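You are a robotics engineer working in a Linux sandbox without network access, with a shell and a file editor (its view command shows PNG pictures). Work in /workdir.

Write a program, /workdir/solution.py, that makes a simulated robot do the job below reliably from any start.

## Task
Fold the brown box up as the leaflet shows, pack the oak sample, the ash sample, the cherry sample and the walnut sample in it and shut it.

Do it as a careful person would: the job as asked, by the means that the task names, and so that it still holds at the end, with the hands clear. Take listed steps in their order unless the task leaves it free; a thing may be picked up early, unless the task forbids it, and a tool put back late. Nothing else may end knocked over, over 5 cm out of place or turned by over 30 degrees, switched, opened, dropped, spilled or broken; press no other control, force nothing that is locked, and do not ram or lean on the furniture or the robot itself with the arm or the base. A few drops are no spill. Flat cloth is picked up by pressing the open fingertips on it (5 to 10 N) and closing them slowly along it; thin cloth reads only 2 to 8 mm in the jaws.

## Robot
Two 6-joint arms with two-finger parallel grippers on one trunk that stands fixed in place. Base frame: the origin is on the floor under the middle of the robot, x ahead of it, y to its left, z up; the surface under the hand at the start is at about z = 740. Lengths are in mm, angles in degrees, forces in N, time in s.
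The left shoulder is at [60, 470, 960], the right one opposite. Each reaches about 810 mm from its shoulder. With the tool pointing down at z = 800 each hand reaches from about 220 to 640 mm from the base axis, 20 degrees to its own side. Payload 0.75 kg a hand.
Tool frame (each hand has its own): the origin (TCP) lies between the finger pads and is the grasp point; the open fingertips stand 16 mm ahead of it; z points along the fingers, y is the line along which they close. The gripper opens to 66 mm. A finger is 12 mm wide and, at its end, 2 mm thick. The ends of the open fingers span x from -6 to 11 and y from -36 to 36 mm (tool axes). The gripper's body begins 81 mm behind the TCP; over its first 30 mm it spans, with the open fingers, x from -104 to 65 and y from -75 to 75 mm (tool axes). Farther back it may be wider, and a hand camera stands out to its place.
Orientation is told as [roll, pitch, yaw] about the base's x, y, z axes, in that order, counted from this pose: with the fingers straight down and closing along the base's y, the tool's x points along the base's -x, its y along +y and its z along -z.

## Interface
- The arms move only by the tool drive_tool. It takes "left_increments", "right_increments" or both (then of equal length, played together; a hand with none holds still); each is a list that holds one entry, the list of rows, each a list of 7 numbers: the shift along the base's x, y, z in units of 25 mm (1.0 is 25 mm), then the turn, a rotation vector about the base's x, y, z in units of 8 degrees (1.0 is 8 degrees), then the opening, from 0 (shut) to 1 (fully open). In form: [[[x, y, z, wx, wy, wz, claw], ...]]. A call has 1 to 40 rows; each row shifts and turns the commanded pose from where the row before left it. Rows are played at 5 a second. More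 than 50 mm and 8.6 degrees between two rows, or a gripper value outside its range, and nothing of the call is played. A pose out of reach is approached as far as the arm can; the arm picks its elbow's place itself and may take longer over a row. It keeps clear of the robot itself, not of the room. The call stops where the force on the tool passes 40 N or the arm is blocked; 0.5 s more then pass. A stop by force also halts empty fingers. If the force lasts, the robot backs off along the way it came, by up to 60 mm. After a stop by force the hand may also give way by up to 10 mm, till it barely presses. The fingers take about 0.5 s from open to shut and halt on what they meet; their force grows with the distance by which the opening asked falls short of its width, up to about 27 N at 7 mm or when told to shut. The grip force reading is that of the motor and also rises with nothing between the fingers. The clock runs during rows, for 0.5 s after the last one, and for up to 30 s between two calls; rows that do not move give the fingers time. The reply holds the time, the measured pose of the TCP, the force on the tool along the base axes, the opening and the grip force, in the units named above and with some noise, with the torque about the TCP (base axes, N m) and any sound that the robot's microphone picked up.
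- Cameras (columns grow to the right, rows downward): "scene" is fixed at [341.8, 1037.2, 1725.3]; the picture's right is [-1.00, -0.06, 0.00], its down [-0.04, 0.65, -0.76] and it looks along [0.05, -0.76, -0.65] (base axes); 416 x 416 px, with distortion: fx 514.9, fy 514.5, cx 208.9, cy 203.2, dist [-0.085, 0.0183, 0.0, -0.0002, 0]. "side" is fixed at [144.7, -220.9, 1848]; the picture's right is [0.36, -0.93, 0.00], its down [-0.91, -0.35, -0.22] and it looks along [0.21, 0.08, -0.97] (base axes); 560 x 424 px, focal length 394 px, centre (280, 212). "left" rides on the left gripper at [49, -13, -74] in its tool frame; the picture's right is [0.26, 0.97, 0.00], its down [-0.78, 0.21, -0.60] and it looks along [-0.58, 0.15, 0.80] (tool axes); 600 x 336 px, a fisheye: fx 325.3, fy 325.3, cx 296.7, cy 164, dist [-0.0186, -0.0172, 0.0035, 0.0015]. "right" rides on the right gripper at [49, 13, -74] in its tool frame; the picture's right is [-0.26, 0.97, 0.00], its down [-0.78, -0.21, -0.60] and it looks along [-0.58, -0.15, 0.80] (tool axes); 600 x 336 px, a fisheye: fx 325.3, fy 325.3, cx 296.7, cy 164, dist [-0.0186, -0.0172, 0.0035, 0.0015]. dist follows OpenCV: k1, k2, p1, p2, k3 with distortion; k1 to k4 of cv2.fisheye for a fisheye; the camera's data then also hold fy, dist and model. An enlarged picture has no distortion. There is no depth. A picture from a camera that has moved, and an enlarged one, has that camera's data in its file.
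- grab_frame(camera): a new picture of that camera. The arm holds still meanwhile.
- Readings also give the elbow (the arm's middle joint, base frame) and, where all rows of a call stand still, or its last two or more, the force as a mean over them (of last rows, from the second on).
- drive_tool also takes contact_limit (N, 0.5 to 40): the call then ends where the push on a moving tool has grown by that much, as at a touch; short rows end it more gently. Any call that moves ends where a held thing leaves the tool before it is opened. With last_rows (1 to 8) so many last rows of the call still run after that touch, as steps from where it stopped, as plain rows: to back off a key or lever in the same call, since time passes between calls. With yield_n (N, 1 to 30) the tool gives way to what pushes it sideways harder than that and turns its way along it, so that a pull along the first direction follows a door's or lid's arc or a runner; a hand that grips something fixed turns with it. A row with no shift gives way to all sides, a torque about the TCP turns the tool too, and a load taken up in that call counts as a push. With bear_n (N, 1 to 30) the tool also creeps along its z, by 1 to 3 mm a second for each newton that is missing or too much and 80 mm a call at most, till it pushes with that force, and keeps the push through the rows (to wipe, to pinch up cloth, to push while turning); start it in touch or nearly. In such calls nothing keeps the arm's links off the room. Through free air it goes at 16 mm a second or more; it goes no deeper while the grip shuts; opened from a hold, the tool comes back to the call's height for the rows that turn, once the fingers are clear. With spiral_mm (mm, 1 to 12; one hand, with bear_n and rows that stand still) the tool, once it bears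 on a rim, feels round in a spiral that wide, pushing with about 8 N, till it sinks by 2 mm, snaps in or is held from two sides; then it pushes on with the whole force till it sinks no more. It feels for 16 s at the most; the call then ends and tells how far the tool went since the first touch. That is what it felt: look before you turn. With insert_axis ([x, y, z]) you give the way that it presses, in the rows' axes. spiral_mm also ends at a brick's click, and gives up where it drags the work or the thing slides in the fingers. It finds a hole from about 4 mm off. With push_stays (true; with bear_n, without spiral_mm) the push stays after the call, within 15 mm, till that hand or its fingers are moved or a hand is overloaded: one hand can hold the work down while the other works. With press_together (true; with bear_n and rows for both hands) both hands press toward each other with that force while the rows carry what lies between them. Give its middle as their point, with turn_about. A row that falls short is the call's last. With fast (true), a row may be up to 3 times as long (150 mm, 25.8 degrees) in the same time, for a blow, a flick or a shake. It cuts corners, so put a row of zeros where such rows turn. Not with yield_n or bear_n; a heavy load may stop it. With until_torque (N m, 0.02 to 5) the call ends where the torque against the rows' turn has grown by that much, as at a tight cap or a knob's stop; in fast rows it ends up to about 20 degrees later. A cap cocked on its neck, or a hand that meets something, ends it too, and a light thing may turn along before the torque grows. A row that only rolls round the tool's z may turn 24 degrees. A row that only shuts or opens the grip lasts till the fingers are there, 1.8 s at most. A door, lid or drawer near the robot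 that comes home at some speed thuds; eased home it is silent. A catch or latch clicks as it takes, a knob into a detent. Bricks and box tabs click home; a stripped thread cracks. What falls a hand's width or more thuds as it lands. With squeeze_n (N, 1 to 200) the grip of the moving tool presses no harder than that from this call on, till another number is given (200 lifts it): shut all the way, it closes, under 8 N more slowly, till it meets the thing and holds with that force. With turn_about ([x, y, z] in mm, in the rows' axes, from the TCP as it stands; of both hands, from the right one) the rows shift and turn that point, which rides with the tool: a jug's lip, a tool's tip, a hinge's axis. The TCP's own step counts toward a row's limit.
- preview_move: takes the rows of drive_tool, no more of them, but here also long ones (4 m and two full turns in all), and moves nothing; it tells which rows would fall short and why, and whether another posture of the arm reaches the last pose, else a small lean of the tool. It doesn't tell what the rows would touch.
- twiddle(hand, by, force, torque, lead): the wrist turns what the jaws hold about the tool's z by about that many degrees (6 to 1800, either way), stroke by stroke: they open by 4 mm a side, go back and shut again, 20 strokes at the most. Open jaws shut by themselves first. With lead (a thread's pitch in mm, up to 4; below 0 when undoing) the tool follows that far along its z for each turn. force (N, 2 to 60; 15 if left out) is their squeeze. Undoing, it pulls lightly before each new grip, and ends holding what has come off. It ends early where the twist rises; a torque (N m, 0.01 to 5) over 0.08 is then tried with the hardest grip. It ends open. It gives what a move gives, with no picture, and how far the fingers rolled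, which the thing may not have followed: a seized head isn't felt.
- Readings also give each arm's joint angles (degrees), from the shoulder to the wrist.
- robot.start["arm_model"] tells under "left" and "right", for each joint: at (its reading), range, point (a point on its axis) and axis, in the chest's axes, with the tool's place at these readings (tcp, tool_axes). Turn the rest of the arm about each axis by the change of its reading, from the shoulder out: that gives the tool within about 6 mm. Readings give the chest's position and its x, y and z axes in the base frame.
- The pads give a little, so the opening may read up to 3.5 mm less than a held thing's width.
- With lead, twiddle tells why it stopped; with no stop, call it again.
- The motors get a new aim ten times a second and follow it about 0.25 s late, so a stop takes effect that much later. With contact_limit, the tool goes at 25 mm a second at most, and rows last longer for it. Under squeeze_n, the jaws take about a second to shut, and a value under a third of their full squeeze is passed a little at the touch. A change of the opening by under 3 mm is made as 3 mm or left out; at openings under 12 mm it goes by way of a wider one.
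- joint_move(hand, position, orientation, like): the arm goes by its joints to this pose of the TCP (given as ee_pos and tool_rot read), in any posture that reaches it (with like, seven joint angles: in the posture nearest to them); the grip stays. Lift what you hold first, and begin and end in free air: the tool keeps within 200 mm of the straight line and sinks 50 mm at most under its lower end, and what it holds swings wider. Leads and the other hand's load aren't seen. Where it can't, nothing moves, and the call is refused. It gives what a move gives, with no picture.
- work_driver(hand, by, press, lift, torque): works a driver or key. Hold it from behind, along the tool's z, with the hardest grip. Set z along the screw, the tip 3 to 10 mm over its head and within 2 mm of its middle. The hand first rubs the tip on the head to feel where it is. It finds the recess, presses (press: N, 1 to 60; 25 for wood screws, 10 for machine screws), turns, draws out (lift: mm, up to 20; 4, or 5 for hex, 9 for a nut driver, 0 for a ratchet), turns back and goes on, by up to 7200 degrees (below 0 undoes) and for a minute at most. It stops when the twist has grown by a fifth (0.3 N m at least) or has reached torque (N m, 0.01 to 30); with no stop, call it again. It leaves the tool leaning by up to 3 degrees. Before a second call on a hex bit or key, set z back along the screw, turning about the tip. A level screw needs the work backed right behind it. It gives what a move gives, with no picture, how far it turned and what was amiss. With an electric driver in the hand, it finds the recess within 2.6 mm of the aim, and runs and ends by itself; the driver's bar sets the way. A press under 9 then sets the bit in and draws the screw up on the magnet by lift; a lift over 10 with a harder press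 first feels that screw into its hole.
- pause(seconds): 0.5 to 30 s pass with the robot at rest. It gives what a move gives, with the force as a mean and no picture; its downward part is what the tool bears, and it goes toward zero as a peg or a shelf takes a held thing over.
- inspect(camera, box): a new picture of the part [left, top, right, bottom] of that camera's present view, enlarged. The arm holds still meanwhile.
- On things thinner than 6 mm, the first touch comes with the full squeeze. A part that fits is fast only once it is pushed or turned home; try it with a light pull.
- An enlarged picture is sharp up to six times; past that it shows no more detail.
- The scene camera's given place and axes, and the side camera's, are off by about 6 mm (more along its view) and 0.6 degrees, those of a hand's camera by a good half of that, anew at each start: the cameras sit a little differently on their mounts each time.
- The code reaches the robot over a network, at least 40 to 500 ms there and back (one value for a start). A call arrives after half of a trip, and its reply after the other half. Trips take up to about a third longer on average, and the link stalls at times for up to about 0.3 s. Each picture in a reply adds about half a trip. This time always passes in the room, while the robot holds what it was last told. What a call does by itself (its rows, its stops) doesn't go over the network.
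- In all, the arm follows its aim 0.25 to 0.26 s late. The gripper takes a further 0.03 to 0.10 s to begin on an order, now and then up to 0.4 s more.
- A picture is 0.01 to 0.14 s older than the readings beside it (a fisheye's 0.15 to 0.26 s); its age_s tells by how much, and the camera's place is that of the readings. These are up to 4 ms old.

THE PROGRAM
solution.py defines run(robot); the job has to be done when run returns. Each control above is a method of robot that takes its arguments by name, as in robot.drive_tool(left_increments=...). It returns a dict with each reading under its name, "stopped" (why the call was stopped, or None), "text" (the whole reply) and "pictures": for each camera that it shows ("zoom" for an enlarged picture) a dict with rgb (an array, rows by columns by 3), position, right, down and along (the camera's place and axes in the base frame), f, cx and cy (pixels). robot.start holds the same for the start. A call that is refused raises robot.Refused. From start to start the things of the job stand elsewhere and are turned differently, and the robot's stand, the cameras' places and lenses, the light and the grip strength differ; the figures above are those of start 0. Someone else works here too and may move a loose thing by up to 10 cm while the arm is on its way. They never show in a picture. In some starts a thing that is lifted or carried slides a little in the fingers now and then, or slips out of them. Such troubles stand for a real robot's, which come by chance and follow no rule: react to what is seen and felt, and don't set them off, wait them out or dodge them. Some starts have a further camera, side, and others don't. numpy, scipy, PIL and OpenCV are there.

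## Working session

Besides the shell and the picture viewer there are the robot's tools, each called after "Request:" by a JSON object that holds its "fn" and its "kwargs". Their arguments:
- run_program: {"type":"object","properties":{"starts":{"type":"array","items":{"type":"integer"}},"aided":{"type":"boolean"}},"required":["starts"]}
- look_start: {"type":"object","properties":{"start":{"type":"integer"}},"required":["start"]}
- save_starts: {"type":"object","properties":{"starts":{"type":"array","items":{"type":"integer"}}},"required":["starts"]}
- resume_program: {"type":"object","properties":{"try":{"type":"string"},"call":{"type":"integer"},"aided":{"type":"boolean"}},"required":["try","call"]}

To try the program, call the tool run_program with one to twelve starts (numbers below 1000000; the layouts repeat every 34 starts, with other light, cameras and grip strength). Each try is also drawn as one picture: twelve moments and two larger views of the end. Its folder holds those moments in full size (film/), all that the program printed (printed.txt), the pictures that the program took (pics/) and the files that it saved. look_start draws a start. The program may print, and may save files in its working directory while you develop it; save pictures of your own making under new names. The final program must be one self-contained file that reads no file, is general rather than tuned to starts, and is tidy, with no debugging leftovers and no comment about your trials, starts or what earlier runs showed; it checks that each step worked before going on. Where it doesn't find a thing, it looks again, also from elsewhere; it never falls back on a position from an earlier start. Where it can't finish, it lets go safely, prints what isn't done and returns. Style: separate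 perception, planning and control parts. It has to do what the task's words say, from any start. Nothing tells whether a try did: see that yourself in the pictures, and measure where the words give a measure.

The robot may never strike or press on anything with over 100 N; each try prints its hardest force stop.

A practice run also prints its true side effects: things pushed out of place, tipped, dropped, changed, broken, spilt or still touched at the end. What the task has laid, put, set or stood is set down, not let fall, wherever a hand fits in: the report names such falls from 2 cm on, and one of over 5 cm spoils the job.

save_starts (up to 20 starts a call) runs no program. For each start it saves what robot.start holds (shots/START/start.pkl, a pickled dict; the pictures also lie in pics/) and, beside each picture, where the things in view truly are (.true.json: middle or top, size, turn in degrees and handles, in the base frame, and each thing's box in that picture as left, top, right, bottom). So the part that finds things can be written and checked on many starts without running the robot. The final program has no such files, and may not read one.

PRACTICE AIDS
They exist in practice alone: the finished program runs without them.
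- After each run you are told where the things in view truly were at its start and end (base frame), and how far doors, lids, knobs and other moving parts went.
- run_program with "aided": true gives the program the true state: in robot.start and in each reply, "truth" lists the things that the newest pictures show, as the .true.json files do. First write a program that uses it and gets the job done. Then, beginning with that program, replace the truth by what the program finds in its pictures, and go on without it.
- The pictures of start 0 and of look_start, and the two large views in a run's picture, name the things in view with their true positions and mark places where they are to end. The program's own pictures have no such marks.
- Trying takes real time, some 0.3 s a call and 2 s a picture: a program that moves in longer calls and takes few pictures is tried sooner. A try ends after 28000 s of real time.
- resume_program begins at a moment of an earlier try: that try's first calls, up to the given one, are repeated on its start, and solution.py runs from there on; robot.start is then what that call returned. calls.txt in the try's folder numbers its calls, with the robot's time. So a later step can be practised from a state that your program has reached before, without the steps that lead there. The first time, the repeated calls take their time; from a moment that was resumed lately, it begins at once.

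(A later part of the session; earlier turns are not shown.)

```bash
cd /workdir && cat src/00_head.py src/10_geometry.py src/20_vision.py
```

```text
"""Fold a roll-end mailer box from its flat blank, pack four wood samples in it and shut it.

Lengths are in mm, angles in degrees. The parts are: geometry, perception, planning, control and the job.
"""
import math
import re
from functools import partial

import cv2
import numpy as np
from scipy.optimize import least_squares, linear_sum_assignment
from scipy.spatial.transform import Rotation


# ======================================================================================
# Geometry
# ======================================================================================

TABLE_Z = 740.0
X, Y, Z = np.eye(3)


def vec(*values):
    return np.array(values, float)


def unit(v):
    v = np.asarray(v, float)
    return v / np.linalg.norm(v)


def turn(axis, degrees):
    """Rotation matrix about an axis."""
    x, y, z = unit(axis)
    k = np.array([[0, -z, y], [z, 0, -x], [-y, x, 0]])
    a = math.radians(degrees)
    return np.eye(3) + math.sin(a) * k + (1 - math.cos(a)) * k @ k


def turn_by(rotvec):
    return Rotation.from_rotvec(rotvec, degrees=True).as_matrix()


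def turn_between(start, end):
    """Rotation vector that takes one orientation to another."""
    return Rotation.from_matrix(end @ start.T).as_rotvec(degrees=True)


def wrap(degrees):
    return (degrees + 180.0) % 360.0 - 180.0


class Pose:
    """A rigid placement: position p and axes R."""

    def __init__(self, p=(0, 0, 0), R=np.eye(3)):
        self.p = np.array(p, float)
        self.R = np.array(R, float)

    def __matmul__(self, other):
        if isinstance(other, Pose):
            return Pose(self.p + self.R @ other.p, self.R @ other.R)
        return np.asarray(other, float) @ self.R.T + self.p

    def inverse(self):
        return Pose(-self.R.T @ self.p, self.R.T)

    def shifted(self, by):
        return Pose(self.p + by, self.R)

    @property
    def yaw(self):
        return math.degrees(math.atan2(-self.R[0, 1], self.R[1, 1]))


def nudged(pose, by):
    """The pose shifted by the first three numbers and turned about its own origin by the last three."""
    return Pose(pose.p + by[:3], turn_by(by[3:]) @ pose.R)


def on_table(x, y, yaw):
    return Pose((x, y, TABLE_Z), turn(Z, yaw))


def box_frame(x, y, yaw):
    """Under the middle of the box's floor: y toward the lid, z up, x away from the robot.

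    With the lid on the right the frame is a mirrored one, so that one plan serves both ways round.
    """
    R = turn(Z, yaw)
    return Pose((x, y, TABLE_Z), R * vec(math.copysign(1, R[0, 0]), 1, 1))


CARD = 3.0
FLOOR_X, FLOOR_Y, WALL, LID = 86.5, 91.6, 50.0, 173.0
TAG = {1: "+", -1: "-"}
SAMPLE = vec(66, 46, 20)
SAMPLE_CORNERS = SAMPLE * np.array([(x, y, z) for z in (0, 1) for x, y in ((.5, .5), (-.5, .5), (-.5, -.5), (.5, -.5))])


def _whole(half):
    return half + [(-x, y) for x, y in reversed(half)]


def _panels():
    """name: (parent, point on the crease, crease's axis, outline on the flat blank)"""
    panels = {
        "floor": (None, (0, 0), X, _whole([(86.5, -91.6), (86.5, 91.6)])),
        "front": ("floor", (0, -91.6), -X, _whole([(88.5, -142.0), (88.5, -97.0), (86.5, -91.6)])),
        "top": ("front", (0, -141.6), -X, _whole([(84.3, -148.5), (84.8, -141.6)])),
        "inner": ("top", (0, -148.5), -X, _whole([(29, -196.6), (33, -199.6), (62, -199.6), (66, -196.6),
                                                   (80.5, -196.6), (84.2, -148.5)])),
        "back": ("floor", (0, 91.6), X, _whole([(86.8, 91.6), (86.8, 141.6)])),
        "lid": ("back", (0, 141.6), X, _whole([(83, 141.6), (83, 314.6)])),
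        "flap": ("lid", (0, 314.6), X, _whole([(77.5, 314.6), (65.4, 356.2)])),
    }
    for s, tag in TAG.items():
        def flip(points):
            return [(s * x, y) for x, y in points][::s]
        panels["side" + tag] = ("floor", (s * 86.5, 0), -s * Y,
                                flip([(86.5, -88.2), (137, -88.2), (137, 88.2), (86.5, 88.2)]))
        panels["front ear" + tag] = ("side" + tag, (s * 112, -88.2), -X,
                                     flip([(90.3, -148), (124.5, -148), (135.1, -128.5), (135.1, -88.2), (90.3, -88.2)]))
        panels["back ear" + tag] = ("side" + tag, (s * 112, 88.2), X,
                                    flip([(90.2, 88.2), (135, 88.2), (135, 125), (125, 145), (90.2, 145)]))
        panels["wing" + tag] = ("lid", (s * 82, 228), -s * Y,
                                flip([(82, 147.5), (90.8, 149.7), (97.5, 154), (107.5, 164.5), (116.4, 178),
                                      (124.2, 193.6), (124.2, 291.2), (82, 308.6)]))
    return panels


PANELS = _panels()


def panel_poses(angles):
    """For each panel, the pose that takes its place on the flat blank to its place at these crease angles."""
    poses = {}
    for name, (parent, point, axis, _) in PANELS.items():
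        if parent is None:
            poses[name] = Pose()
            continue
        R = turn(axis, angles.get(name, 0.0))
        crease = vec(*point, CARD / 2)
        poses[name] = poses[parent] @ Pose(crease - R @ crease, R)
    return poses


# The arms: waist, shoulder, elbow, forearm roll, wrist pitch, wrist roll.
SHOULDER = {"left": vec(60, 470, 960), "right": vec(60, -470, 960)}
SENSE = {"left": -1.0, "right": 1.0}
UPPER_ARM, FOREARM, HAND = vec(60, 0, 300), 300.0, 200.0
JOINT_RANGE = np.array([[-175, 175], [-104, 70], [2, 178], [-175, 175], [-105, 126], [-175, 175]], float)
WRIST_TO_TOOL = np.array([[0, 0, 1], [0, 1, 0], [-1, 0, 0.0]])
TOOL_DOWN = np.diag([-1.0, 1.0, -1.0])
OPENING, TIP = 66.0, 16.5


def arm_chain(hand, q):
    """Tool pose, joint axes and points on them at joint angles q."""
    s = SENSE[hand]
    waist = turn(Z, s * q[0])
    elbow = SHOULDER[hand] + waist @ turn(Y, q[1]) @ UPPER_ARM
    forearm = waist @ turn(Y, q[1] + q[2] - 90)
    wrist = elbow + forearm[:, 0] * FOREARM
    rolled = forearm @ turn(X, s * q[3])
    R = rolled @ turn(Y, q[4]) @ turn(X, s * q[5]) @ WRIST_TO_TOOL
    axes = np.array([s * Z, waist[:, 1], waist[:, 1], s * forearm[:, 0], rolled[:, 1], s * R[:, 2]])
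    points = np.array([SHOULDER[hand], SHOULDER[hand], elbow, wrist, wrist, wrist])
    return Pose(wrist + R[:, 2] * HAND, R), axes, points


def arm_joints(hand, tool):
    """Joint angles (elbow up, wrist bent down) for a tool pose, or None if it is out of reach."""
    s = SENSE[hand]
    w = tool.p - HAND * tool.R[:, 2] - SHOULDER[hand]
    upper, d = np.linalg.norm(UPPER_ARM), np.linalg.norm(w)
    if not 60 < d < upper + FOREARM - 0.5:
        return None
    azimuth, rise = math.degrees(math.atan2(w[1], w[0])), math.asin(w[2] / d)
    a = math.acos((upper ** 2 + d * d - FOREARM ** 2) / (2 * upper * d))
    b = math.acos((FOREARM ** 2 + d * d - upper ** 2) / (2 * FOREARM * d))
    shoulder = 90 - math.degrees(rise + a + math.atan2(UPPER_ARM[0], UPPER_ARM[2]))
    pitch = math.degrees(b - rise)
    m = (turn(Z, azimuth) @ turn(Y, pitch)).T @ tool.R @ WRIST_TO_TOOL.T
    bend = math.degrees(math.acos(min(1.0, max(-1.0, m[0, 0]))))
    roll, spin = math.degrees(math.atan2(m[1, 0], -m[2, 0])), math.degrees(math.atan2(m[0, 1], m[0, 2]))
    return vec(s * azimuth, shoulder, pitch + 90 - shoulder, s * roll, bend, s * spin)


def tool_axes(along, closing):
    """Tool orientation with the fingers along one direction, closing as nearly as can be along another."""
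    z = unit(along)
    y = unit(closing - z * np.dot(closing, z))
    return np.column_stack([np.cross(y, z), y, z])


# ======================================================================================
# Perception
# ======================================================================================

class View:
    """A picture with its camera: pose has the picture's right, down and viewing direction as axes."""

    def __init__(self, picture, name, joints=None):
        self.name, self.joints = name, joints
        self.rgb = np.asarray(picture["rgb"])
        axes = np.column_stack([picture["right"], picture["down"], picture["along"]]).astype(float)
        u, _, vt = np.linalg.svd(axes)
        self.pose = Pose(picture["position"], u @ vt)
        self.focal = vec(picture["f"], picture.get("fy", picture["f"]))
        self.centre = vec(picture["cx"], picture["cy"])
        self.dist = picture.get("dist")
        self.fisheye = picture.get("model") == "fisheye"
        self.size = vec(self.rgb.shape[1], self.rgb.shape[0])
        self.colour = cv2.GaussianBlur(self.rgb.astype(np.float32), (0, 0), 0.7)

    def project(self, points, pose=None):
        """Pixels of base-frame points; points outside the lens's field come out far off the picture."""
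        pose = pose or self.pose
        c = (np.asarray(points, float) - pose.p) @ pose.R
        if self.fisheye:
            r = np.maximum(np.hypot(c[..., 0], c[..., 1]), 1e-9)
            t = np.arctan2(r, c[..., 2])
            valid = t < 1.3
            bent = t * (1 + sum(k * t ** (2 * i + 2) for i, k in enumerate(self.dist)))
            n = c[..., :2] * (bent / r)[..., None]
        else:
            n = c[..., :2] / np.maximum(c[..., 2:], 1e-6)
            r2 = np.minimum((n * n).sum(-1), 4.0)
            valid = (c[..., 2] > 1) & (r2 < 1.2)
            if self.dist is not None:
                k1, k2, p1, p2, k3 = self.dist
                x, y = n[..., 0], n[..., 1]
                g = 1 + r2 * (k1 + r2 * (k2 + r2 * k3))
                n = np.stack([x * g + 2 * p1 * x * y + p2 * (r2 + 2 * x * x),
                              y * g + p1 * (r2 + 2 * y * y) + 2 * p2 * x * y], -1)
        return np.where(valid[..., None], n * self.focal + self.centre, -1e4)

    def contains(self, pixels, margin=1.0):
        return ((pixels >= margin) & (pixels <= self.size - margin)).all(-1)

    def sample(self, pixels):
        """Colours at pixels (rows x columns x 2); black outside the picture."""
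        p = (pixels - 0.5).astype(np.float32)
        return cv2.remap(self.colour, p[..., 0], p[..., 1], cv2.INTER_LINEAR, borderMode=cv2.BORDER_CONSTANT)


def blueness(colour):
    """About 0.4 on the blue table, 0 on grey or black things and -0.25 on card, in light and shade alike."""
    return (colour[..., 2] - colour[..., 0]) / (colour[..., 2] + colour[..., 0] + 25.0)


def table_like(colour):
    return (blueness(colour) > np.interp(colour[..., 2], (180, 250), (0.13, 0.06))) & (colour[..., 2] > 40)


def card_like(colour):
    return (blueness(colour) < -0.07) & (colour[..., 0] > 50)


def wood_like(colour):
    """True for card, too, and for the white labels."""
    return ~table_like(colour) & (colour[..., 0] > np.where(blueness(colour) < -0.1, 28, 110))


def table_grid(step, low=(100, -760), high=(900, 760), z=TABLE_Z):
    xs, ys = np.meshgrid(np.arange(low[0], high[0], step), np.arange(low[1], high[1], step), indexing="ij")
    return np.stack([xs, ys, np.full(xs.shape, float(z))], -1)


def find_blank(views, step=5.0):
    """Rough pose of the flat blank: its shape is matched to a top view made of all pictures."""
    grid = table_grid(step, (-300, -1000), (1100, 1000), TABLE_Z + CARD)
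    card = np.zeros(grid.shape[:2], np.float32)
    table = np.zeros_like(card)
    for view in views:
        colour = view.sample(view.project(grid))
        card += card_like(colour)
        table += table_like(colour)
    card, table = card / len(views), table / len(views)
    half = int(400 / step)
    best = (-np.inf, None)
    for yaw in range(0, 360, 3):
        shape = np.zeros((2 * half + 1, 2 * half + 1), np.uint8)
        for _, _, _, outline in PANELS.values():
            points = np.array(outline) @ turn(Z, yaw)[:2, :2].T / step + half
            cv2.fillPoly(shape, [np.round(points[:, ::-1] * 16).astype(np.int32)], 1, shift=4)
        rim = (cv2.dilate(shape, np.ones((9, 9))) - shape).astype(np.float32)
        score = cv2.matchTemplate(card - table, shape.astype(np.float32) - rim, cv2.TM_CCORR)
        _, top, _, (column, row) = cv2.minMaxLoc(score)
        if top > best[0]:
            best = (top, box_frame(*grid[row + half, column + half, :2], yaw), top / shape.sum())
    return best[1], best[2]


def _rim(outline, spacing=4.0):
    """Points round a panel on both its faces, and the way that its edge runs at each."""
    points, runs = [], []
    for a, b in zip(outline, np.roll(outline, -1, 0)):
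        count = max(1, int(np.linalg.norm(b - a) / spacing))
        points += [a + (b - a) * i / count for i in range(count)]
        runs += [unit(b - a) * (i > 0) for i in range(count)]
    points, runs = np.array(points), np.column_stack([runs, np.zeros(len(runs))])
    return np.array([np.column_stack([points, np.full(len(points), z)]) for z in (0, CARD)]), np.array([runs, runs])


RIMS = {name: _rim(np.array(panel[3], float)) for name, panel in PANELS.items()}


def silhouette(view, camera, angles, scale=1, panels=PANELS):
    """Mask of the box in a picture; the camera's pose is given in the box's frame."""
    mask = np.zeros((view.size[::-1] * scale).astype(int), np.uint8)
    poses = panel_poses(angles)
    for name in panels:
        pixels = view.project(poses[name] @ RIMS[name][0], camera)
        pixels = pixels[:, (pixels[..., 0] > -1e3).all(0)]
        if pixels.shape[1] > 2:
            pixels = np.round((np.clip(pixels, -3e3, 3e3) * scale - 0.5) * 8).astype(np.int32)
            for face in (pixels[0], pixels[1], (pixels[0] + pixels[1]) // 2):
                cv2.fillPoly(mask, [np.ascontiguousarray(face)], 1, shift=3)
    return mask


def edge_offsets(view, pixels, normals, reach, inside=card_like):
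    """How far along its normal each pixel is from a step from a thing to the table, and where there is a clear one."""
    steps = np.arange(-reach - 4, reach + 4.01, 0.5)
    colour = view.sample(pixels[:, None] + steps[None, :, None] * normals[:, None])
    contrast = colour[..., 2] - colour[..., 0]
    inner, outer = slice(0, -12), slice(12, None)
    fits = inside(colour)[:, inner] & table_like(colour)[:, outer]
    rise = np.where(fits, contrast[:, 8:-4] - contrast[:, 4:-8], -1.0)
    rise = rise * np.exp(-0.5 * (steps[6:-6] / (1.2 * reach)) ** 2)
    index = rise.argmax(1)
    rows = np.arange(len(pixels))
    window = contrast[rows[:, None], index[:, None] + np.arange(13)]
    slope = np.maximum(np.diff(window, axis=1), 0) ** 2 + 1e-6
    offset = steps[index] + 0.25 + 0.5 * (slope @ np.arange(12)) / slope.sum(1)
    return offset, (rise[rows, index] > 4) & view.contains(pixels + offset[:, None] * normals, 4)


def outline_points(view, camera, angles, panels):
    """Points of these panels that lie on the box's outline in a picture, with pixels and outward normals."""
    poses = panel_poses(angles)
    points = np.vstack([(poses[name] @ RIMS[name][0]).reshape(-1, 3) for name in panels])
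    runs = np.vstack([RIMS[name][1].reshape(-1, 3) @ poses[name].R.T for name in panels])
    pixels = view.project(points, camera)
    along = view.project(points + runs, camera) - pixels
    length = np.linalg.norm(along, axis=1)
    keep = view.contains(pixels, 8) & (length > 0.05) & (length < 20)
    points, pixels = points[keep], pixels[keep]
    across = along[keep][:, ::-1] * vec(1, -1) / length[keep, None]
    mask = silhouette(view, camera, angles, 3)

    def covered(distance):
        columns, rows = ((pixels + distance * across) * 3).astype(int).T
        return mask[rows, columns] > 0

    ahead = ~covered(0.6) & ~covered(4) & covered(-4)
    behind = ~covered(-0.6) & ~covered(-4) & covered(4)
    across[behind] *= -1
    return points[ahead | behind], pixels[ahead | behind], across[ahead | behind]


def softened(residuals, scale):
    """Residuals whose squares add up to a loss that grows only slowly for outliers."""
    return np.sign(residuals) * np.sqrt(np.log1p((residuals / scale) ** 2))


class Survey:
    """A Kalman filter over the joints' reading errors, the cameras' mounting errors and the box's place."""

    SLOTS = {"left": slice(0, 12), "right": slice(12, 24), "scene": slice(24, 30), "side": slice(30, 36)}
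    BOX = slice(36, 39)
    PICTURE_NOISE = np.diag(vec(0.6, 0.6, 0.6, 0.12, 0.12, 0.12) ** 2)

    def __init__(self):
        arm = [0.8, 0.8, 0.8, 2.0, 2.0, 2.0] + [2.5] * 3 + [0.35] * 3
        fixed = [7.0] * 3 + [0.7] * 3
        self.state = np.zeros(39)
        self.spread = np.diag(np.square(arm * 2 + fixed * 2 + [0.0] * 3))
        self.angles = {}

    @property
    def box(self):
        return box_frame(*self.state[self.BOX])

    def offsets(self, hand):
        return self.state[self.SLOTS[hand]][:6]

    def unsettle(self, mm, degrees, box=None):
        """The box may have moved by about so much, from where it was or from a new guess."""
        if box is not None:
            self.state[self.BOX] = (*box.p[:2], box.yaw)
        self.spread[self.BOX, self.BOX] += np.diag(vec(mm, mm, degrees) ** 2)

    def camera(self, view, state=None):
        """Where the camera truly was."""
        errors = (self.state if state is None else state)[self.SLOTS[view.name]]
        if view.joints is None:
            return nudged(view.pose, errors)
        mount = arm_chain(view.name, view.joints)[0].inverse() @ view.pose
        return arm_chain(view.name, view.joints + errors[:6])[0] @ nudged(mount, errors[6:])

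    def camera_in_box(self, view, state=None):
        state = self.state if state is None else state
        return box_frame(*state[self.BOX]).inverse() @ self.camera(view, state)

    def absorb(self, view, panels=PANELS):
        """Fits the outline of these panels to a picture and learns from it. Tells whether it fitted."""
        guess = self.camera_in_box(view)
        moved = [self.camera_in_box(view, self.state + 0.01 * e) for e in np.eye(len(self.state))]
        slope = np.array([np.r_[m.p - guess.p, turn_between(guess.R, m.R)] for m in moved]).T / 0.01
        expected = slope @ self.spread @ slope.T + self.PICTURE_NOISE
        root = np.linalg.cholesky(expected)
        x = np.zeros(6)
        for reach in (36, 24, 16, 10, 6, 4, 3):
            points, pixels, normals = outline_points(view, nudged(guess, root @ x), self.angles, panels)
            if len(points) < 25:
                return False
            offset, clear = edge_offsets(view, pixels, normals, reach)
            if clear.sum() < 25:
                return False
            points, normals, found = points[clear], normals[clear], (pixels + offset[:, None] * normals)[clear]

            def misfit(x):
                gaps = ((view.project(points, nudged(guess, root @ x)) - found) * normals).sum(1)
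                return np.r_[0.5 * softened(gaps, max(0.7, reach / 5)), x]

            fit = least_squares(misfit, x, max_nfev=20)
            x = fit.x
        self.quality = (clear.sum(), len(clear), np.median(np.abs(fit.fun[:-6])) * 1.4, np.linalg.norm(x))
        if np.median(np.abs(fit.fun[:-6])) > 0.4 or np.linalg.norm(x) > 7:
            return False
        gain = self.spread @ slope.T @ np.linalg.inv(expected)
        self.state = self.state + gain @ root @ x
        self.spread = self.spread - gain @ (expected - root @ np.linalg.inv(fit.jac.T @ fit.jac) @ root.T) @ gain.T
        return True
```

```bash
cd /workdir && cat src/30_samples.py src/40_planning.py
```

```text
class Chart:
    """A top view of the table made of several pictures: where it is bare, and where wood lies on it."""

    STEP, CORNER = 4.0, vec(100, -760)
    GROUND = table_grid(STEP, CORNER)

    def __init__(self, views, survey):
        self.bare = np.zeros(self.GROUND.shape[:2], bool)
        wood, table = np.zeros((2, *self.bare.shape), np.float32)
        self.colour = np.zeros(self.GROUND.shape, np.float32)
        for view in views:
            camera = survey.camera(view)
            self.bare |= table_like(view.sample(view.project(self.GROUND, camera)))
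            points = self.GROUND + 0.7 * SAMPLE[2] * Z
            pixels = view.project(points, camera)
            colour = view.sample(pixels)
            box = silhouette(view, survey.camera_in_box(view), survey.angles)
            hidden = cv2.remap(cv2.dilate(box, np.ones((5, 5))), *np.float32(pixels.transpose(2, 0, 1)), cv2.INTER_NEAREST)
            steep = camera.p[2] - points[..., 2] > 0.4 * np.linalg.norm(camera.p - points, axis=2)
            woody = wood_like(colour) & steep & (hidden == 0)
            wood += woody
            table += table_like(colour) & steep
            self.colour += colour * woody[..., None]
        self.colour /= np.maximum(wood, 1)[..., None]
        self.woody = (wood - table) / (wood + table + 0.1)

    def cells(self, points):
        """Row and column of base-frame points."""
        cells = np.round((np.asarray(points)[..., :2] - self.CORNER) / self.STEP).astype(int)
        return tuple(np.moveaxis(np.clip(cells, 0, np.array(self.bare.shape) - 1), -1, 0))

    def covered(self, outlines):
        """Mask of the cells under these convex outlines."""
        mask = np.zeros(self.bare.shape, np.uint8)
        for outline in outlines:
            cv2.fillConvexPoly(mask, cv2.convexHull(np.column_stack(self.cells(outline)[::-1]).astype(np.int32)), 1)
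        return mask > 0

    def room(self, mask):
        """How far each cell is from the nearest one of a mask."""
        return cv2.distanceTransform((~mask).astype(np.uint8), cv2.DIST_L2, 5) * self.STEP

    def blocks(self, least=0.62):
        """Rough poses of sample-sized pieces of wood with table round them, the clearest first."""
        offsets = np.stack(np.mgrid[-16:17, -16:17], -1) * self.STEP
        yaws, scores = range(0, 180, 10), []
        for yaw in yaws:
            beyond = (np.abs(offsets @ turn(Z, yaw)[:2, :2]) - SAMPLE[:2] / 2).max(-1)
            inside, around = beyond < -1, (beyond > 7) & (beyond < 19)
            scores.append(cv2.filter2D(self.woody, -1, (inside / inside.sum() - around / around.sum()) / 2))
        best, which = np.max(scores, 0), np.argmax(scores, 0)
        found = []
        while best.max() > least:
            cell = np.unravel_index(best.argmax(), best.shape)
            found.append(on_table(*self.GROUND[cell][:2], yaws[which[cell]]))
            best[np.linalg.norm(self.GROUND - self.GROUND[cell], axis=2) < SAMPLE[1]] = 0
        return found

    def named(self, poses):
        """Tells four samples apart: cherry and walnut are the red ones, walnut darker; oak is yellower than ash."""
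        def tint(pose):
            return np.median(self.colour[self.cells(pose @ (SAMPLE_CORNERS * 0.7))], axis=0) + 1

        poses = sorted(poses, key=lambda pose: tint(pose)[0] / tint(pose)[1])
        oak, ash = sorted(poses[:2], key=lambda pose: tint(pose)[2] / tint(pose)[1])
        walnut, cherry = sorted(poses[2:], key=lambda pose: tint(pose)[0])
        return {"oak": oak, "ash": ash, "cherry": cherry, "walnut": walnut}


def fit_sample(view, camera, guess):
    """The pose of a sample from its outline against the table, or None if that does not fit."""
    x = vec(*guess.p[:2], guess.yaw)
    shares = np.linspace(0.1, 0.9, 14)[:, None, None]
    for reach in (14, 8, 5, 3):
        corners = view.project(on_table(*x) @ SAMPLE_CORNERS, camera)
        starts = cv2.convexHull(np.float32(corners), returnPoints=False)[:, 0]
        ends = np.roll(starts, -1)
        points = (SAMPLE_CORNERS[starts] * (1 - shares) + SAMPLE_CORNERS[ends] * shares).reshape(-1, 3)
        normals = np.tile([unit(side[::-1] * (1, -1)) for side in corners[ends] - corners[starts]], (len(shares), 1))
        pixels = view.project(on_table(*x) @ points, camera)
        offset, clear = edge_offsets(view, pixels, normals, reach, lambda colour: ~table_like(colour))
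        if clear.mean() < 0.45:
            return None

        def gaps(x):
            return (((view.project(on_table(*x) @ points, camera) - pixels) * normals).sum(1) - offset)[clear]

        x = least_squares(gaps, x, loss="cauchy", f_scale=reach / 3, max_nfev=20).x
    return on_table(*x) if np.median(np.abs(gaps(x))) < 2 else None


# ======================================================================================
# Planning
# ======================================================================================

class Aim:
    """A tool pose with the opening, and a push (base axes, N) that a point of the tool is to exert."""

    def __init__(self, tool, opening, push=(0, 0, 0), at=(0, 0, TIP)):
        self.tool, self.opening = tool, float(opening)
        self.push, self.at = np.array(push, float), np.array(at, float)

    def copy(self, opening=None, push=None, shift=(0, 0, 0)):
        return Aim(self.tool.shifted(shift), self.opening if opening is None else opening,
                   self.push if push is None else push, self.at)

    def placed(self, frame):
        """The same aim in the base frame. In a mirrored frame the two fingers change places."""
        tool, swap = frame @ self.tool, vec(1, np.sign(np.linalg.det(frame.R)), 1)
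        return Aim(Pose(tool.p, tool.R * swap), self.opening, frame.R @ self.push, self.at * swap)

    def toward(self, other, t):
        tool = nudged(self.tool, t * np.r_[other.tool.p - self.tool.p, turn_between(self.tool.R, other.tool.R)])
        return Aim(tool, *(a + t * (b - a) for a, b in
                           ((self.opening, other.opening), (self.push, other.push), (self.at, other.at))))


def distance(a, b):
    """How far two tool poses are apart, with a degree counted as a millimetre and a half."""
    return math.hypot(np.linalg.norm(a.p - b.p), 1.5 * np.linalg.norm(turn_between(a.R, b.R)))


def straight(start, aims, speed=1.0):
    """One aim for each row, along straight pieces, with a gentle start and end."""
    aims = [start, *aims]
    lengths = [max(np.linalg.norm(b.tool.p - a.tool.p) / 12, np.linalg.norm(turn_between(a.tool.R, b.tool.R)) / 4,
                   abs(b.opening - a.opening) / 25, np.linalg.norm(b.push - a.push) / 7, 1e-3) / speed
               for a, b in zip(aims, aims[1:])]
    marks = np.r_[0, np.cumsum(lengths)]
    places = np.interp(eased(marks[-1]) * marks[-1], marks, np.arange(len(aims)))
    return [aims[i].toward(aims[i + 1], s - i) for s in places for i in [min(int(s), len(aims) - 2)]]


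def eased(rows):
    """Shares of a way at the end of each row, for a way that takes so many rows at full speed."""
    steps = np.ones(math.ceil(rows) + (rows > 2))
    if rows > 2:
        steps[[0, -1]] = 0.5
    return np.cumsum(steps) / steps.sum()


# Outermost points of the gripper with its cameras, in the tool's frame.
HULL = np.array([(x, s * y, z) for s in (1, -1) for x, y, z in
                 [(6, 36, 17), (-6, 36, 17), (20, 76, -72), (-20, 76, -72), (20, 76, -100), (-20, 76, -100),
                  (65, 28, -66), (65, 28, -88), (-60, 25, -115), (-113, 25, -115), (-113, 25, -158)]], float)


def clearance(box, angles, start, end, least):
    """How high the fingertips have to go between two points, to pass over the box."""
    poses = panel_poses(angles)
    points = box @ np.vstack([poses[name] @ RIMS[name][0][1] for name in PANELS])
    way = (end - start)[:2]
    shares = np.clip((points - start)[:, :2] @ way / (way @ way + 1), 0, 1)
    near = np.linalg.norm((points - start)[:, :2] - shares[:, None] * way, axis=1) < 110
    return max(least, points[near, 2].max(initial=0) - TABLE_Z + 30)


def within_reach(hand, tool, reach=592.0):
    """The pose drawn toward the shoulder, on its level, as far as the arm needs."""
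    wrist = tool.p - HAND * tool.R[:, 2] - SHOULDER[hand]
    excess = np.linalg.norm(wrist[:2]) - math.sqrt(max(reach ** 2 - wrist[2] ** 2, 0.0))
    return tool.shifted(-max(excess, 0.0) * unit(wrist * vec(1, 1, 0)))


def detour(hand, start, end, height):
    """A way through free air: up, across by the joints and down."""
    def raised(aim):
        tool = aim.tool.shifted(Z * max(0.0, TABLE_Z + height - (aim.tool @ HULL)[:, 2].min()))
        return Aim(within_reach(hand, tool), aim.opening, at=aim.at)

    first, last = raised(start), raised(end)
    q0, q1 = arm_joints(hand, first.tool), arm_joints(hand, last.tool)
    across = [raised(Aim(arm_chain(hand, q0 + t * (q1 - q0))[0], first.opening + t * (last.opening - first.opening)))
              for t in np.linspace(0, 1, 13)[1:]]
    return straight(start, [first, *across, end], speed=1.8)


def upright(camera_side):
    """Fingers straight down, with the hand's camera toward this side."""
    return np.column_stack([camera_side, np.cross(-Z, camera_side), -Z])


def leaning(R, toward, degrees):
    """The same hand with its upper end leant toward a level direction."""
    return turn(np.cross(Z, toward), degrees) @ R


def fingertip(point, R, opening=0.0, side=None, push=(0, 0, 0)):
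    """The aim that puts the shut fingers' tip, or that of the open finger on this side, at a point."""
    at = vec(0, 0 if side is None else np.sign(R[:, 1] @ side) * opening / 2, TIP)
    return Aim(Pose(point - R @ at, R), opening, push, at)


def facing(hand, point, lean=0.0, tilt=0.0, spin=0.0):
    """The arm's easiest orientation at a point, leant toward its shoulder, tilted aside and spun about the fingers."""
    back = unit((SHOULDER[hand] - point) * vec(1, 1, 0))
    return turn(back, SENSE[hand] * tilt) @ leaning(turn(Z, SENSE[hand] * spin) @ upright(back), back, lean)


def comfortable(hand, tool):
    """Whether the arm takes this pose, and one above it, with room to spare.

    That is, in its joints, toward its own stand, and toward the far side of the table, where the leaflet leans.
    """
    x, y, z = (tool @ HULL).T
    far = np.where(np.abs(y) < 340, max(585, tool.p[0] + 25) + 0.3 * (z - TABLE_Z), np.inf)
    postures = [arm_joints(hand, tool.shifted(up * Z)) for up in (0, 100)]
    return (x[z < 900] > 190).all() and (x[2:] < far[2:]).all() and all(
        q is not None and q[2] > 33 and q[4] > 14 and (np.abs(q - JOINT_RANGE.mean(1)) < np.ptp(JOINT_RANGE, axis=1) / 2 - 8).all()
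        for q in postures)


def viewing(point, R, distance):
    """The aim from which the hand's camera sees a point between the open fingers, from this distance."""
    return Aim(Pose(point - R @ (vec(49, 0, -74) + distance * vec(-0.5, 0, 0.865)), R), OPENING)


def standing_by(hand):
    point = vec(400, -420 * SENSE[hand], TABLE_Z + 130)
    return fingertip(point, facing(hand, point), OPENING)


def between(start, end, t):
    return box_frame(*(start.p + t * (end.p - start.p))[:2], start.yaw + t * wrap(end.yaw - start.yaw))


def working_place(box):
    """Where the blank is folded: square to the robot, within reach of both hands."""
    return box_frame(397, -66, 2) if box.R[1, 1] > 0 else box_frame(397, 66, 178)


def sliding_aims(hand, points, opening, press):
    """Aims that slide a thing along these points by pressing on it, or None if the arm cannot."""
    way = unit(points[-1] - points[0] + 1e-6 * X)
    for lean in (0, 10, -10, 20, -20, 30, -30, 40):
        R = facing(hand, (points[0] + points[-1]) / 2, lean)
        aims = [fingertip(point, R, opening, push=press * (0.35 * way - Z)) for point in points]
        if comfortable(hand, aims[0].tool) and comfortable(hand, aims[-1].tool):
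            return aims
    return None


def dragging_aims(hand, frames, ys):
    """Aims that drag the blank through these frames, by the first spot at these ys that stays over the table."""
    for spot in (vec(x, y, CARD) for y in ys for x in (0, 60, -60, 100, -100)):
        points = [frame @ spot for frame in frames]
        aims = points[0][0] > 275 and sliding_aims(hand, points, 0, 9)
        if aims:
            return aims
    raise Trouble(f"the {hand} hand cannot reach the blank")


def work_zone(start, end):
    """What the blank sweeps on its way from one pose to another, and what the fingers need in front of it."""
    outlines = [np.insert(np.array(panel[3], float), 2, 0, axis=1) for panel in PANELS.values()]
    return ([between(start, end, t) @ outline for t in np.linspace(0, 1, 16) for outline in outlines]
            + [end @ [(-30, -230, 0), (30, -230, 0), (0, 0, 0)]])


GRIP_LEAN = 10.0


def gripping_aim(hand, sample, opening=OPENING):
    """The jaws across a sample, the hand leaning along it; None if the arm cannot take it where it lies."""
    along = sample.R[:, 0] * np.sign(sample.R[:, 0] @ (SHOULDER[hand] - sample.p))
    for side in (along, -along):
        aim = fingertip(sample.p + 8 * Z, leaning(upright(side), side, GRIP_LEAN), opening)
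        if comfortable(hand, aim.tool):
            return aim
    return None


def parking_place(chart, hand, sample, taken):
    """The nearest place, away from the cells that are taken, where a sample is easy to get at."""
    ground = chart.GROUND
    reach = np.linalg.norm((ground - SHOULDER[hand])[..., :2], axis=2)
    room = np.minimum.reduce([chart.room(taken) - 75, reach - 360, 520 - reach, ground[..., 0] - 320, 520 - ground[..., 0]])
    cost = np.linalg.norm(ground - sample.p, axis=2) + 30 * np.maximum(-room, 0)
    for point in ground.reshape(-1, 3)[np.argsort(cost, axis=None)[:600:3]]:
        place = Pose(point, facing(hand, point) @ TOOL_DOWN)
        if gripping_aim(hand, place):
            return place
    raise Trouble("there is no room on the table")


def slide_into_reach(chart, hand, sample, blocked):
    """Aims that slide a sample by the shortest free straight way to where it can be taken."""
    top = sample.p + SAMPLE[2] * Z
    outline = sample @ SAMPLE_CORNERS
    blocked = blocked & ~chart.covered([outline])
    for length in range(50, 300, 25):
        for way in (turn(Z, a) @ unit((SHOULDER[hand] - top) * vec(1, 1, 0)) for a in sorted(range(-180, 180, 15), key=abs)):
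            if (all(gripping_aim(hand, sample.shifted(way * (length - short))) for short in (0, 30))
                    and not blocked[chart.covered([np.vstack([outline, outline + way * (length + 10)])])].any()):
                aims = sliding_aims(hand, [top + way * length * t for t in (0, *eased(length / 10))], 28, 8)
                if aims:
                    return aims
    raise Trouble("a sample lies out of reach")


def pressing(spot, toward, lean, lift=0.0, press=0.0):
    """Both fingertips on the card at a spot, the hand leaning out of the other's way."""
    R = leaning(upright(Y), toward, lean)
    at = vec(5.5 * toward[1], 0, TIP)
    return Aim(Pose(spot + (CARD + lift) * Z - R @ at, R), 50.0, -press * Z, at)


def crease_moment(angle, length):
    """What it takes, in N mm, to fold a crease of this length to an angle."""
    return 0.8 * length * min(1.0, (angle + 5) / 20)


class Fold:
    """The aims, in the box's frame, that raise a flat panel and fold it over."""

    def __init__(self, name, crease, outward, width, length, R, inset=10.0, stiff_from=180.0):
        self.name, self.crease, self.outward, self.R = name, crease, outward, R
        self.width, self.length, self.inset, self.stiff_from = width, length, inset, stiff_from
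        self.span = width + inset - 1

    def nip(self, roll, opening, lift=0.0, out=0.0, press=0.0, inward=0.0):
        """One finger presses inside the crease; the other takes the free edge and rises as the hand rolls."""
        R = leaning(self.R, -self.outward, roll)
        return fingertip(self.crease + (out - self.inset) * self.outward + (CARD + lift) * Z, R, opening,
                         -self.outward, -press * Z - inward * self.outward)

    def direction(self, angle):
        return self.outward * math.cos(math.radians(angle)) + Z * math.sin(math.radians(angle))

    def foot(self, out, press=0.0, inward=0.0):
        """The outer fingertip on the table, so far beyond the free edge."""
        return fingertip(self.crease + (self.width + out) * self.outward + (press == 0) * 4 * Z, self.R, OPENING,
                         self.outward, -press * Z - inward * self.outward)

    def behind(self, angle, depth=10.0, gap=0.0, effort=1.0):
        """The outer finger lies behind the panel at this angle, its tip so deep below the free edge."""
        normal = self.direction(angle + 90)
        edge = self.crease + CARD / 2 * (Z - normal) + (self.width - 1.5 + gap) * self.direction(angle)
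        moment = crease_moment(angle, self.length) * (1 + max(0.0, angle - self.stiff_from) / 4)
        push = effort * (normal * moment / (self.width - depth) - self.direction(angle) * np.interp(angle, (55, 85), (4, 0)))
        return fingertip(edge - depth * self.direction(max(angle, 83.5)), self.R, OPENING, self.outward, push)


def side_fold(side, y):
    """Far over, a side gets stiff, as its ears come to bear on the flat walls."""
    return Fold("side" + TAG[side], vec(side * FLOOR_X, y, 0), side * X, 50.5, 176, upright(Y), stiff_from=134)


def ear_aim(side, end, angle, effort=1.0):
    """A fingertip low down behind the ear of this side (-1, 1) and end of the box, with the ear at this angle."""
    along, ahead = (turn(Z, side * end * a) @ (end * Y) for a in (angle, angle + 90))
    point = vec(side * 90, end * 88.2, 12 + 13 * max(0.0, -side * along[0])) + 47 * along - CARD / 2 * ahead
    lean = (22 if side > 0 else np.interp(angle, (0, 90), (0, 16))) * end * Y + 12 * side * X * (end * along[1])
    R = leaning(turn(Z, side * end * max(angle, 0) / 2) @ upright(end * Y), lean, np.linalg.norm(lean))
    return fingertip(point, R, 45.0, -ahead, effort * ahead * crease_moment(max(angle, 0), 70) / 47)


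def rising(angle):
    """The direction of a panel in front of the box that has been raised to this angle."""
    return vec(0, -math.cos(math.radians(angle)), math.sin(math.radians(angle)))


def on_roll(raised, top, inner, place):
    """A point on the outside of the inner wall, so far from its crease, with the three front creases at these angles."""
    return (vec(0, -FLOOR_Y, CARD / 2) + WALL * rising(raised) + 6.9 * rising(raised + top)
            + place * rising(raised + top + inner) - CARD / 2 * rising(raised + top + inner + 90))


def scooping_aim(R, raised, top, inner, push=0.0, gap=0.0):
    """The outer finger under the inner wall's edge."""
    direction = raised + top + inner
    tip = on_roll(raised, top, inner, 48 + gap) - 9 * rising(max(direction, 48.5))
    return fingertip(tip, leaning(R, -Y, 35), OPENING, -Y, push * rising(direction + 90))


def rolling_aim(R, raised, top, inner, opening, push=(0, 0), depth=16.0, gap=0.0):
    """The finger on the box's side leads the inner wall's edge: first with its back, then with its tip.

    With no opening given, the other finger lies against the front wall.
    """
    direction = raised + top + inner
    tip = (on_roll(raised, top, inner, 48 + gap) - depth * rising(max(direction, np.interp(direction, (50, 100), (104, 116))))
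           - Y * np.interp(direction, (170, 190), (2, 0)))
    if opening is None:
        opening = tip[1] - on_wall(raised, WALL)[1] - 1.5
    return fingertip(tip, leaning(R, -Y, np.interp(direction, (50, 100), (12, 0))), opening, Y, (0, *push))


# Stretches of the roll: the three creases' angles, the opening, and the push along y and z.
ROLL = (((14, 5, 5, 20, (1, 0)), (25, 10, 9, 20, (2.5, 0)), (33, 18, 15, 20, (3, -1.5)), (36, 30, 20, 30, (2.5, -1.5))),
        ((39, 44, 21, 40, (2, -1.5)), (43, 56, 21, 50, (1.5, -2))),
        ((60, 58, 20, 58, (1, -2.5)), (74, 60, 20, 58, (0.5, -3))),
        ((80, 68, 20, 58, (0, -4)),),
        ((81, 80, 20, 58, (-1.5, -6)),),
        ((82, 75, 35, 58, (-2.5, -8)),),
        ((84, 70, 55, 58, (-3, -8)),),
        ((86, 72, 68, 58, (-3, -6)),),
        ((86, 72, 68, None, (0, -5)),),
        ((88, 80, 78, None, (0, -4)),))


def pinching_aim(height, opening, lean, press=0.0):
    """The jaws on the foot of the front wall and of the inner wall, the hand leaning outward."""
    return fingertip(vec(0, max(opening, 10) / 2 - 93.1, height), leaning(upright(-X), -Y, lean), opening, push=-press * Z)


def on_wall(raised, height):
    """A point on the outside of the front wall."""
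    return vec(0, -FLOOR_Y, CARD / 2) + height * rising(raised) - CARD / 2 * rising(raised + 90)


def opening_out(angle):
    """The direction of a panel behind the box that has been raised to this angle."""
    return vec(0, math.cos(math.radians(angle)), math.sin(math.radians(angle)))


def on_lid(back, lid, place, flap=0.0, down=0.0):
    """A point in the lid so far from its hinge, or from there down the flap, with the creases at these angles."""
    return (vec(0, FLOOR_Y, CARD / 2) + WALL * opening_out(back) + place * opening_out(back + lid)
            + down * opening_out(back + lid + flap))


def lifting_aim(back, opening, gap=0.0):
    """The jaws on the folded flap, with the back wall at this angle."""
    lid = min(back / 2, 9.0)
    along = 64 + 0.6 * (back + lid)
    tip = on_lid(back, lid, LID, along - back - lid, 17 + gap)
    return fingertip(tip, leaning(upright(-X), Y, 90 - along), opening, push=min(back / 10, 1.5) * opening_out(back + lid))


def swinging_aim(angle, flip=1):
    """Both fingertips behind the lid, with the back wall's and the lid's creases together at this angle."""
    back = min(angle, max(0.9 * angle, angle - 10), 90)
    behind = opening_out(angle - 90)
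    tip = on_lid(back, angle - back, np.interp(angle, (62, 95, 150), (150, 105, 70))) + CARD / 2 * behind
    R, at = leaning(upright(flip * Y), Y, np.interp(angle, (100, 150), (45, 51))), vec(-5.5 * flip, 0, TIP)
    return Aim(Pose(tip - R @ at, R), OPENING, -behind * np.interp(angle, (10, 30, 95, 150), (0, 0.8, 1.2, 1.7)), at)


def tucking_aim(ajar, flap, down=28.0, gap=0.0):
    """One fingertip on the lid, which is ajar by this angle, the other so far down the flap, folded to its angle."""
    opening, lid = 52.0, 90 - ajar
    outside = opening_out(lid + flap)
    tip = on_lid(90, lid, LID, flap, down) + CARD / 2 * outside
    drop = (on_lid(90, lid, LID) - tip) @ opening_out(lid) + CARD / 2
    R = leaning(upright(-X), -Y, math.degrees(math.asin(drop / opening)) - ajar)
    push = -opening_out(lid) - outside * np.interp(flap, (45, 90), (0, 125)) / max(down, 24)
    return fingertip(tip + gap * Z, R, opening, -Y, push * (gap == 0))


def backstop_aim(y, height, press=0.0):
    """Both fingertips behind the back wall."""
    R, at = leaning(upright(-Y), Y, 15), vec(5.5, 0, TIP)
    return Aim(Pose(vec(0, y, height) - R @ at, R), OPENING, -press * Z, at)
```

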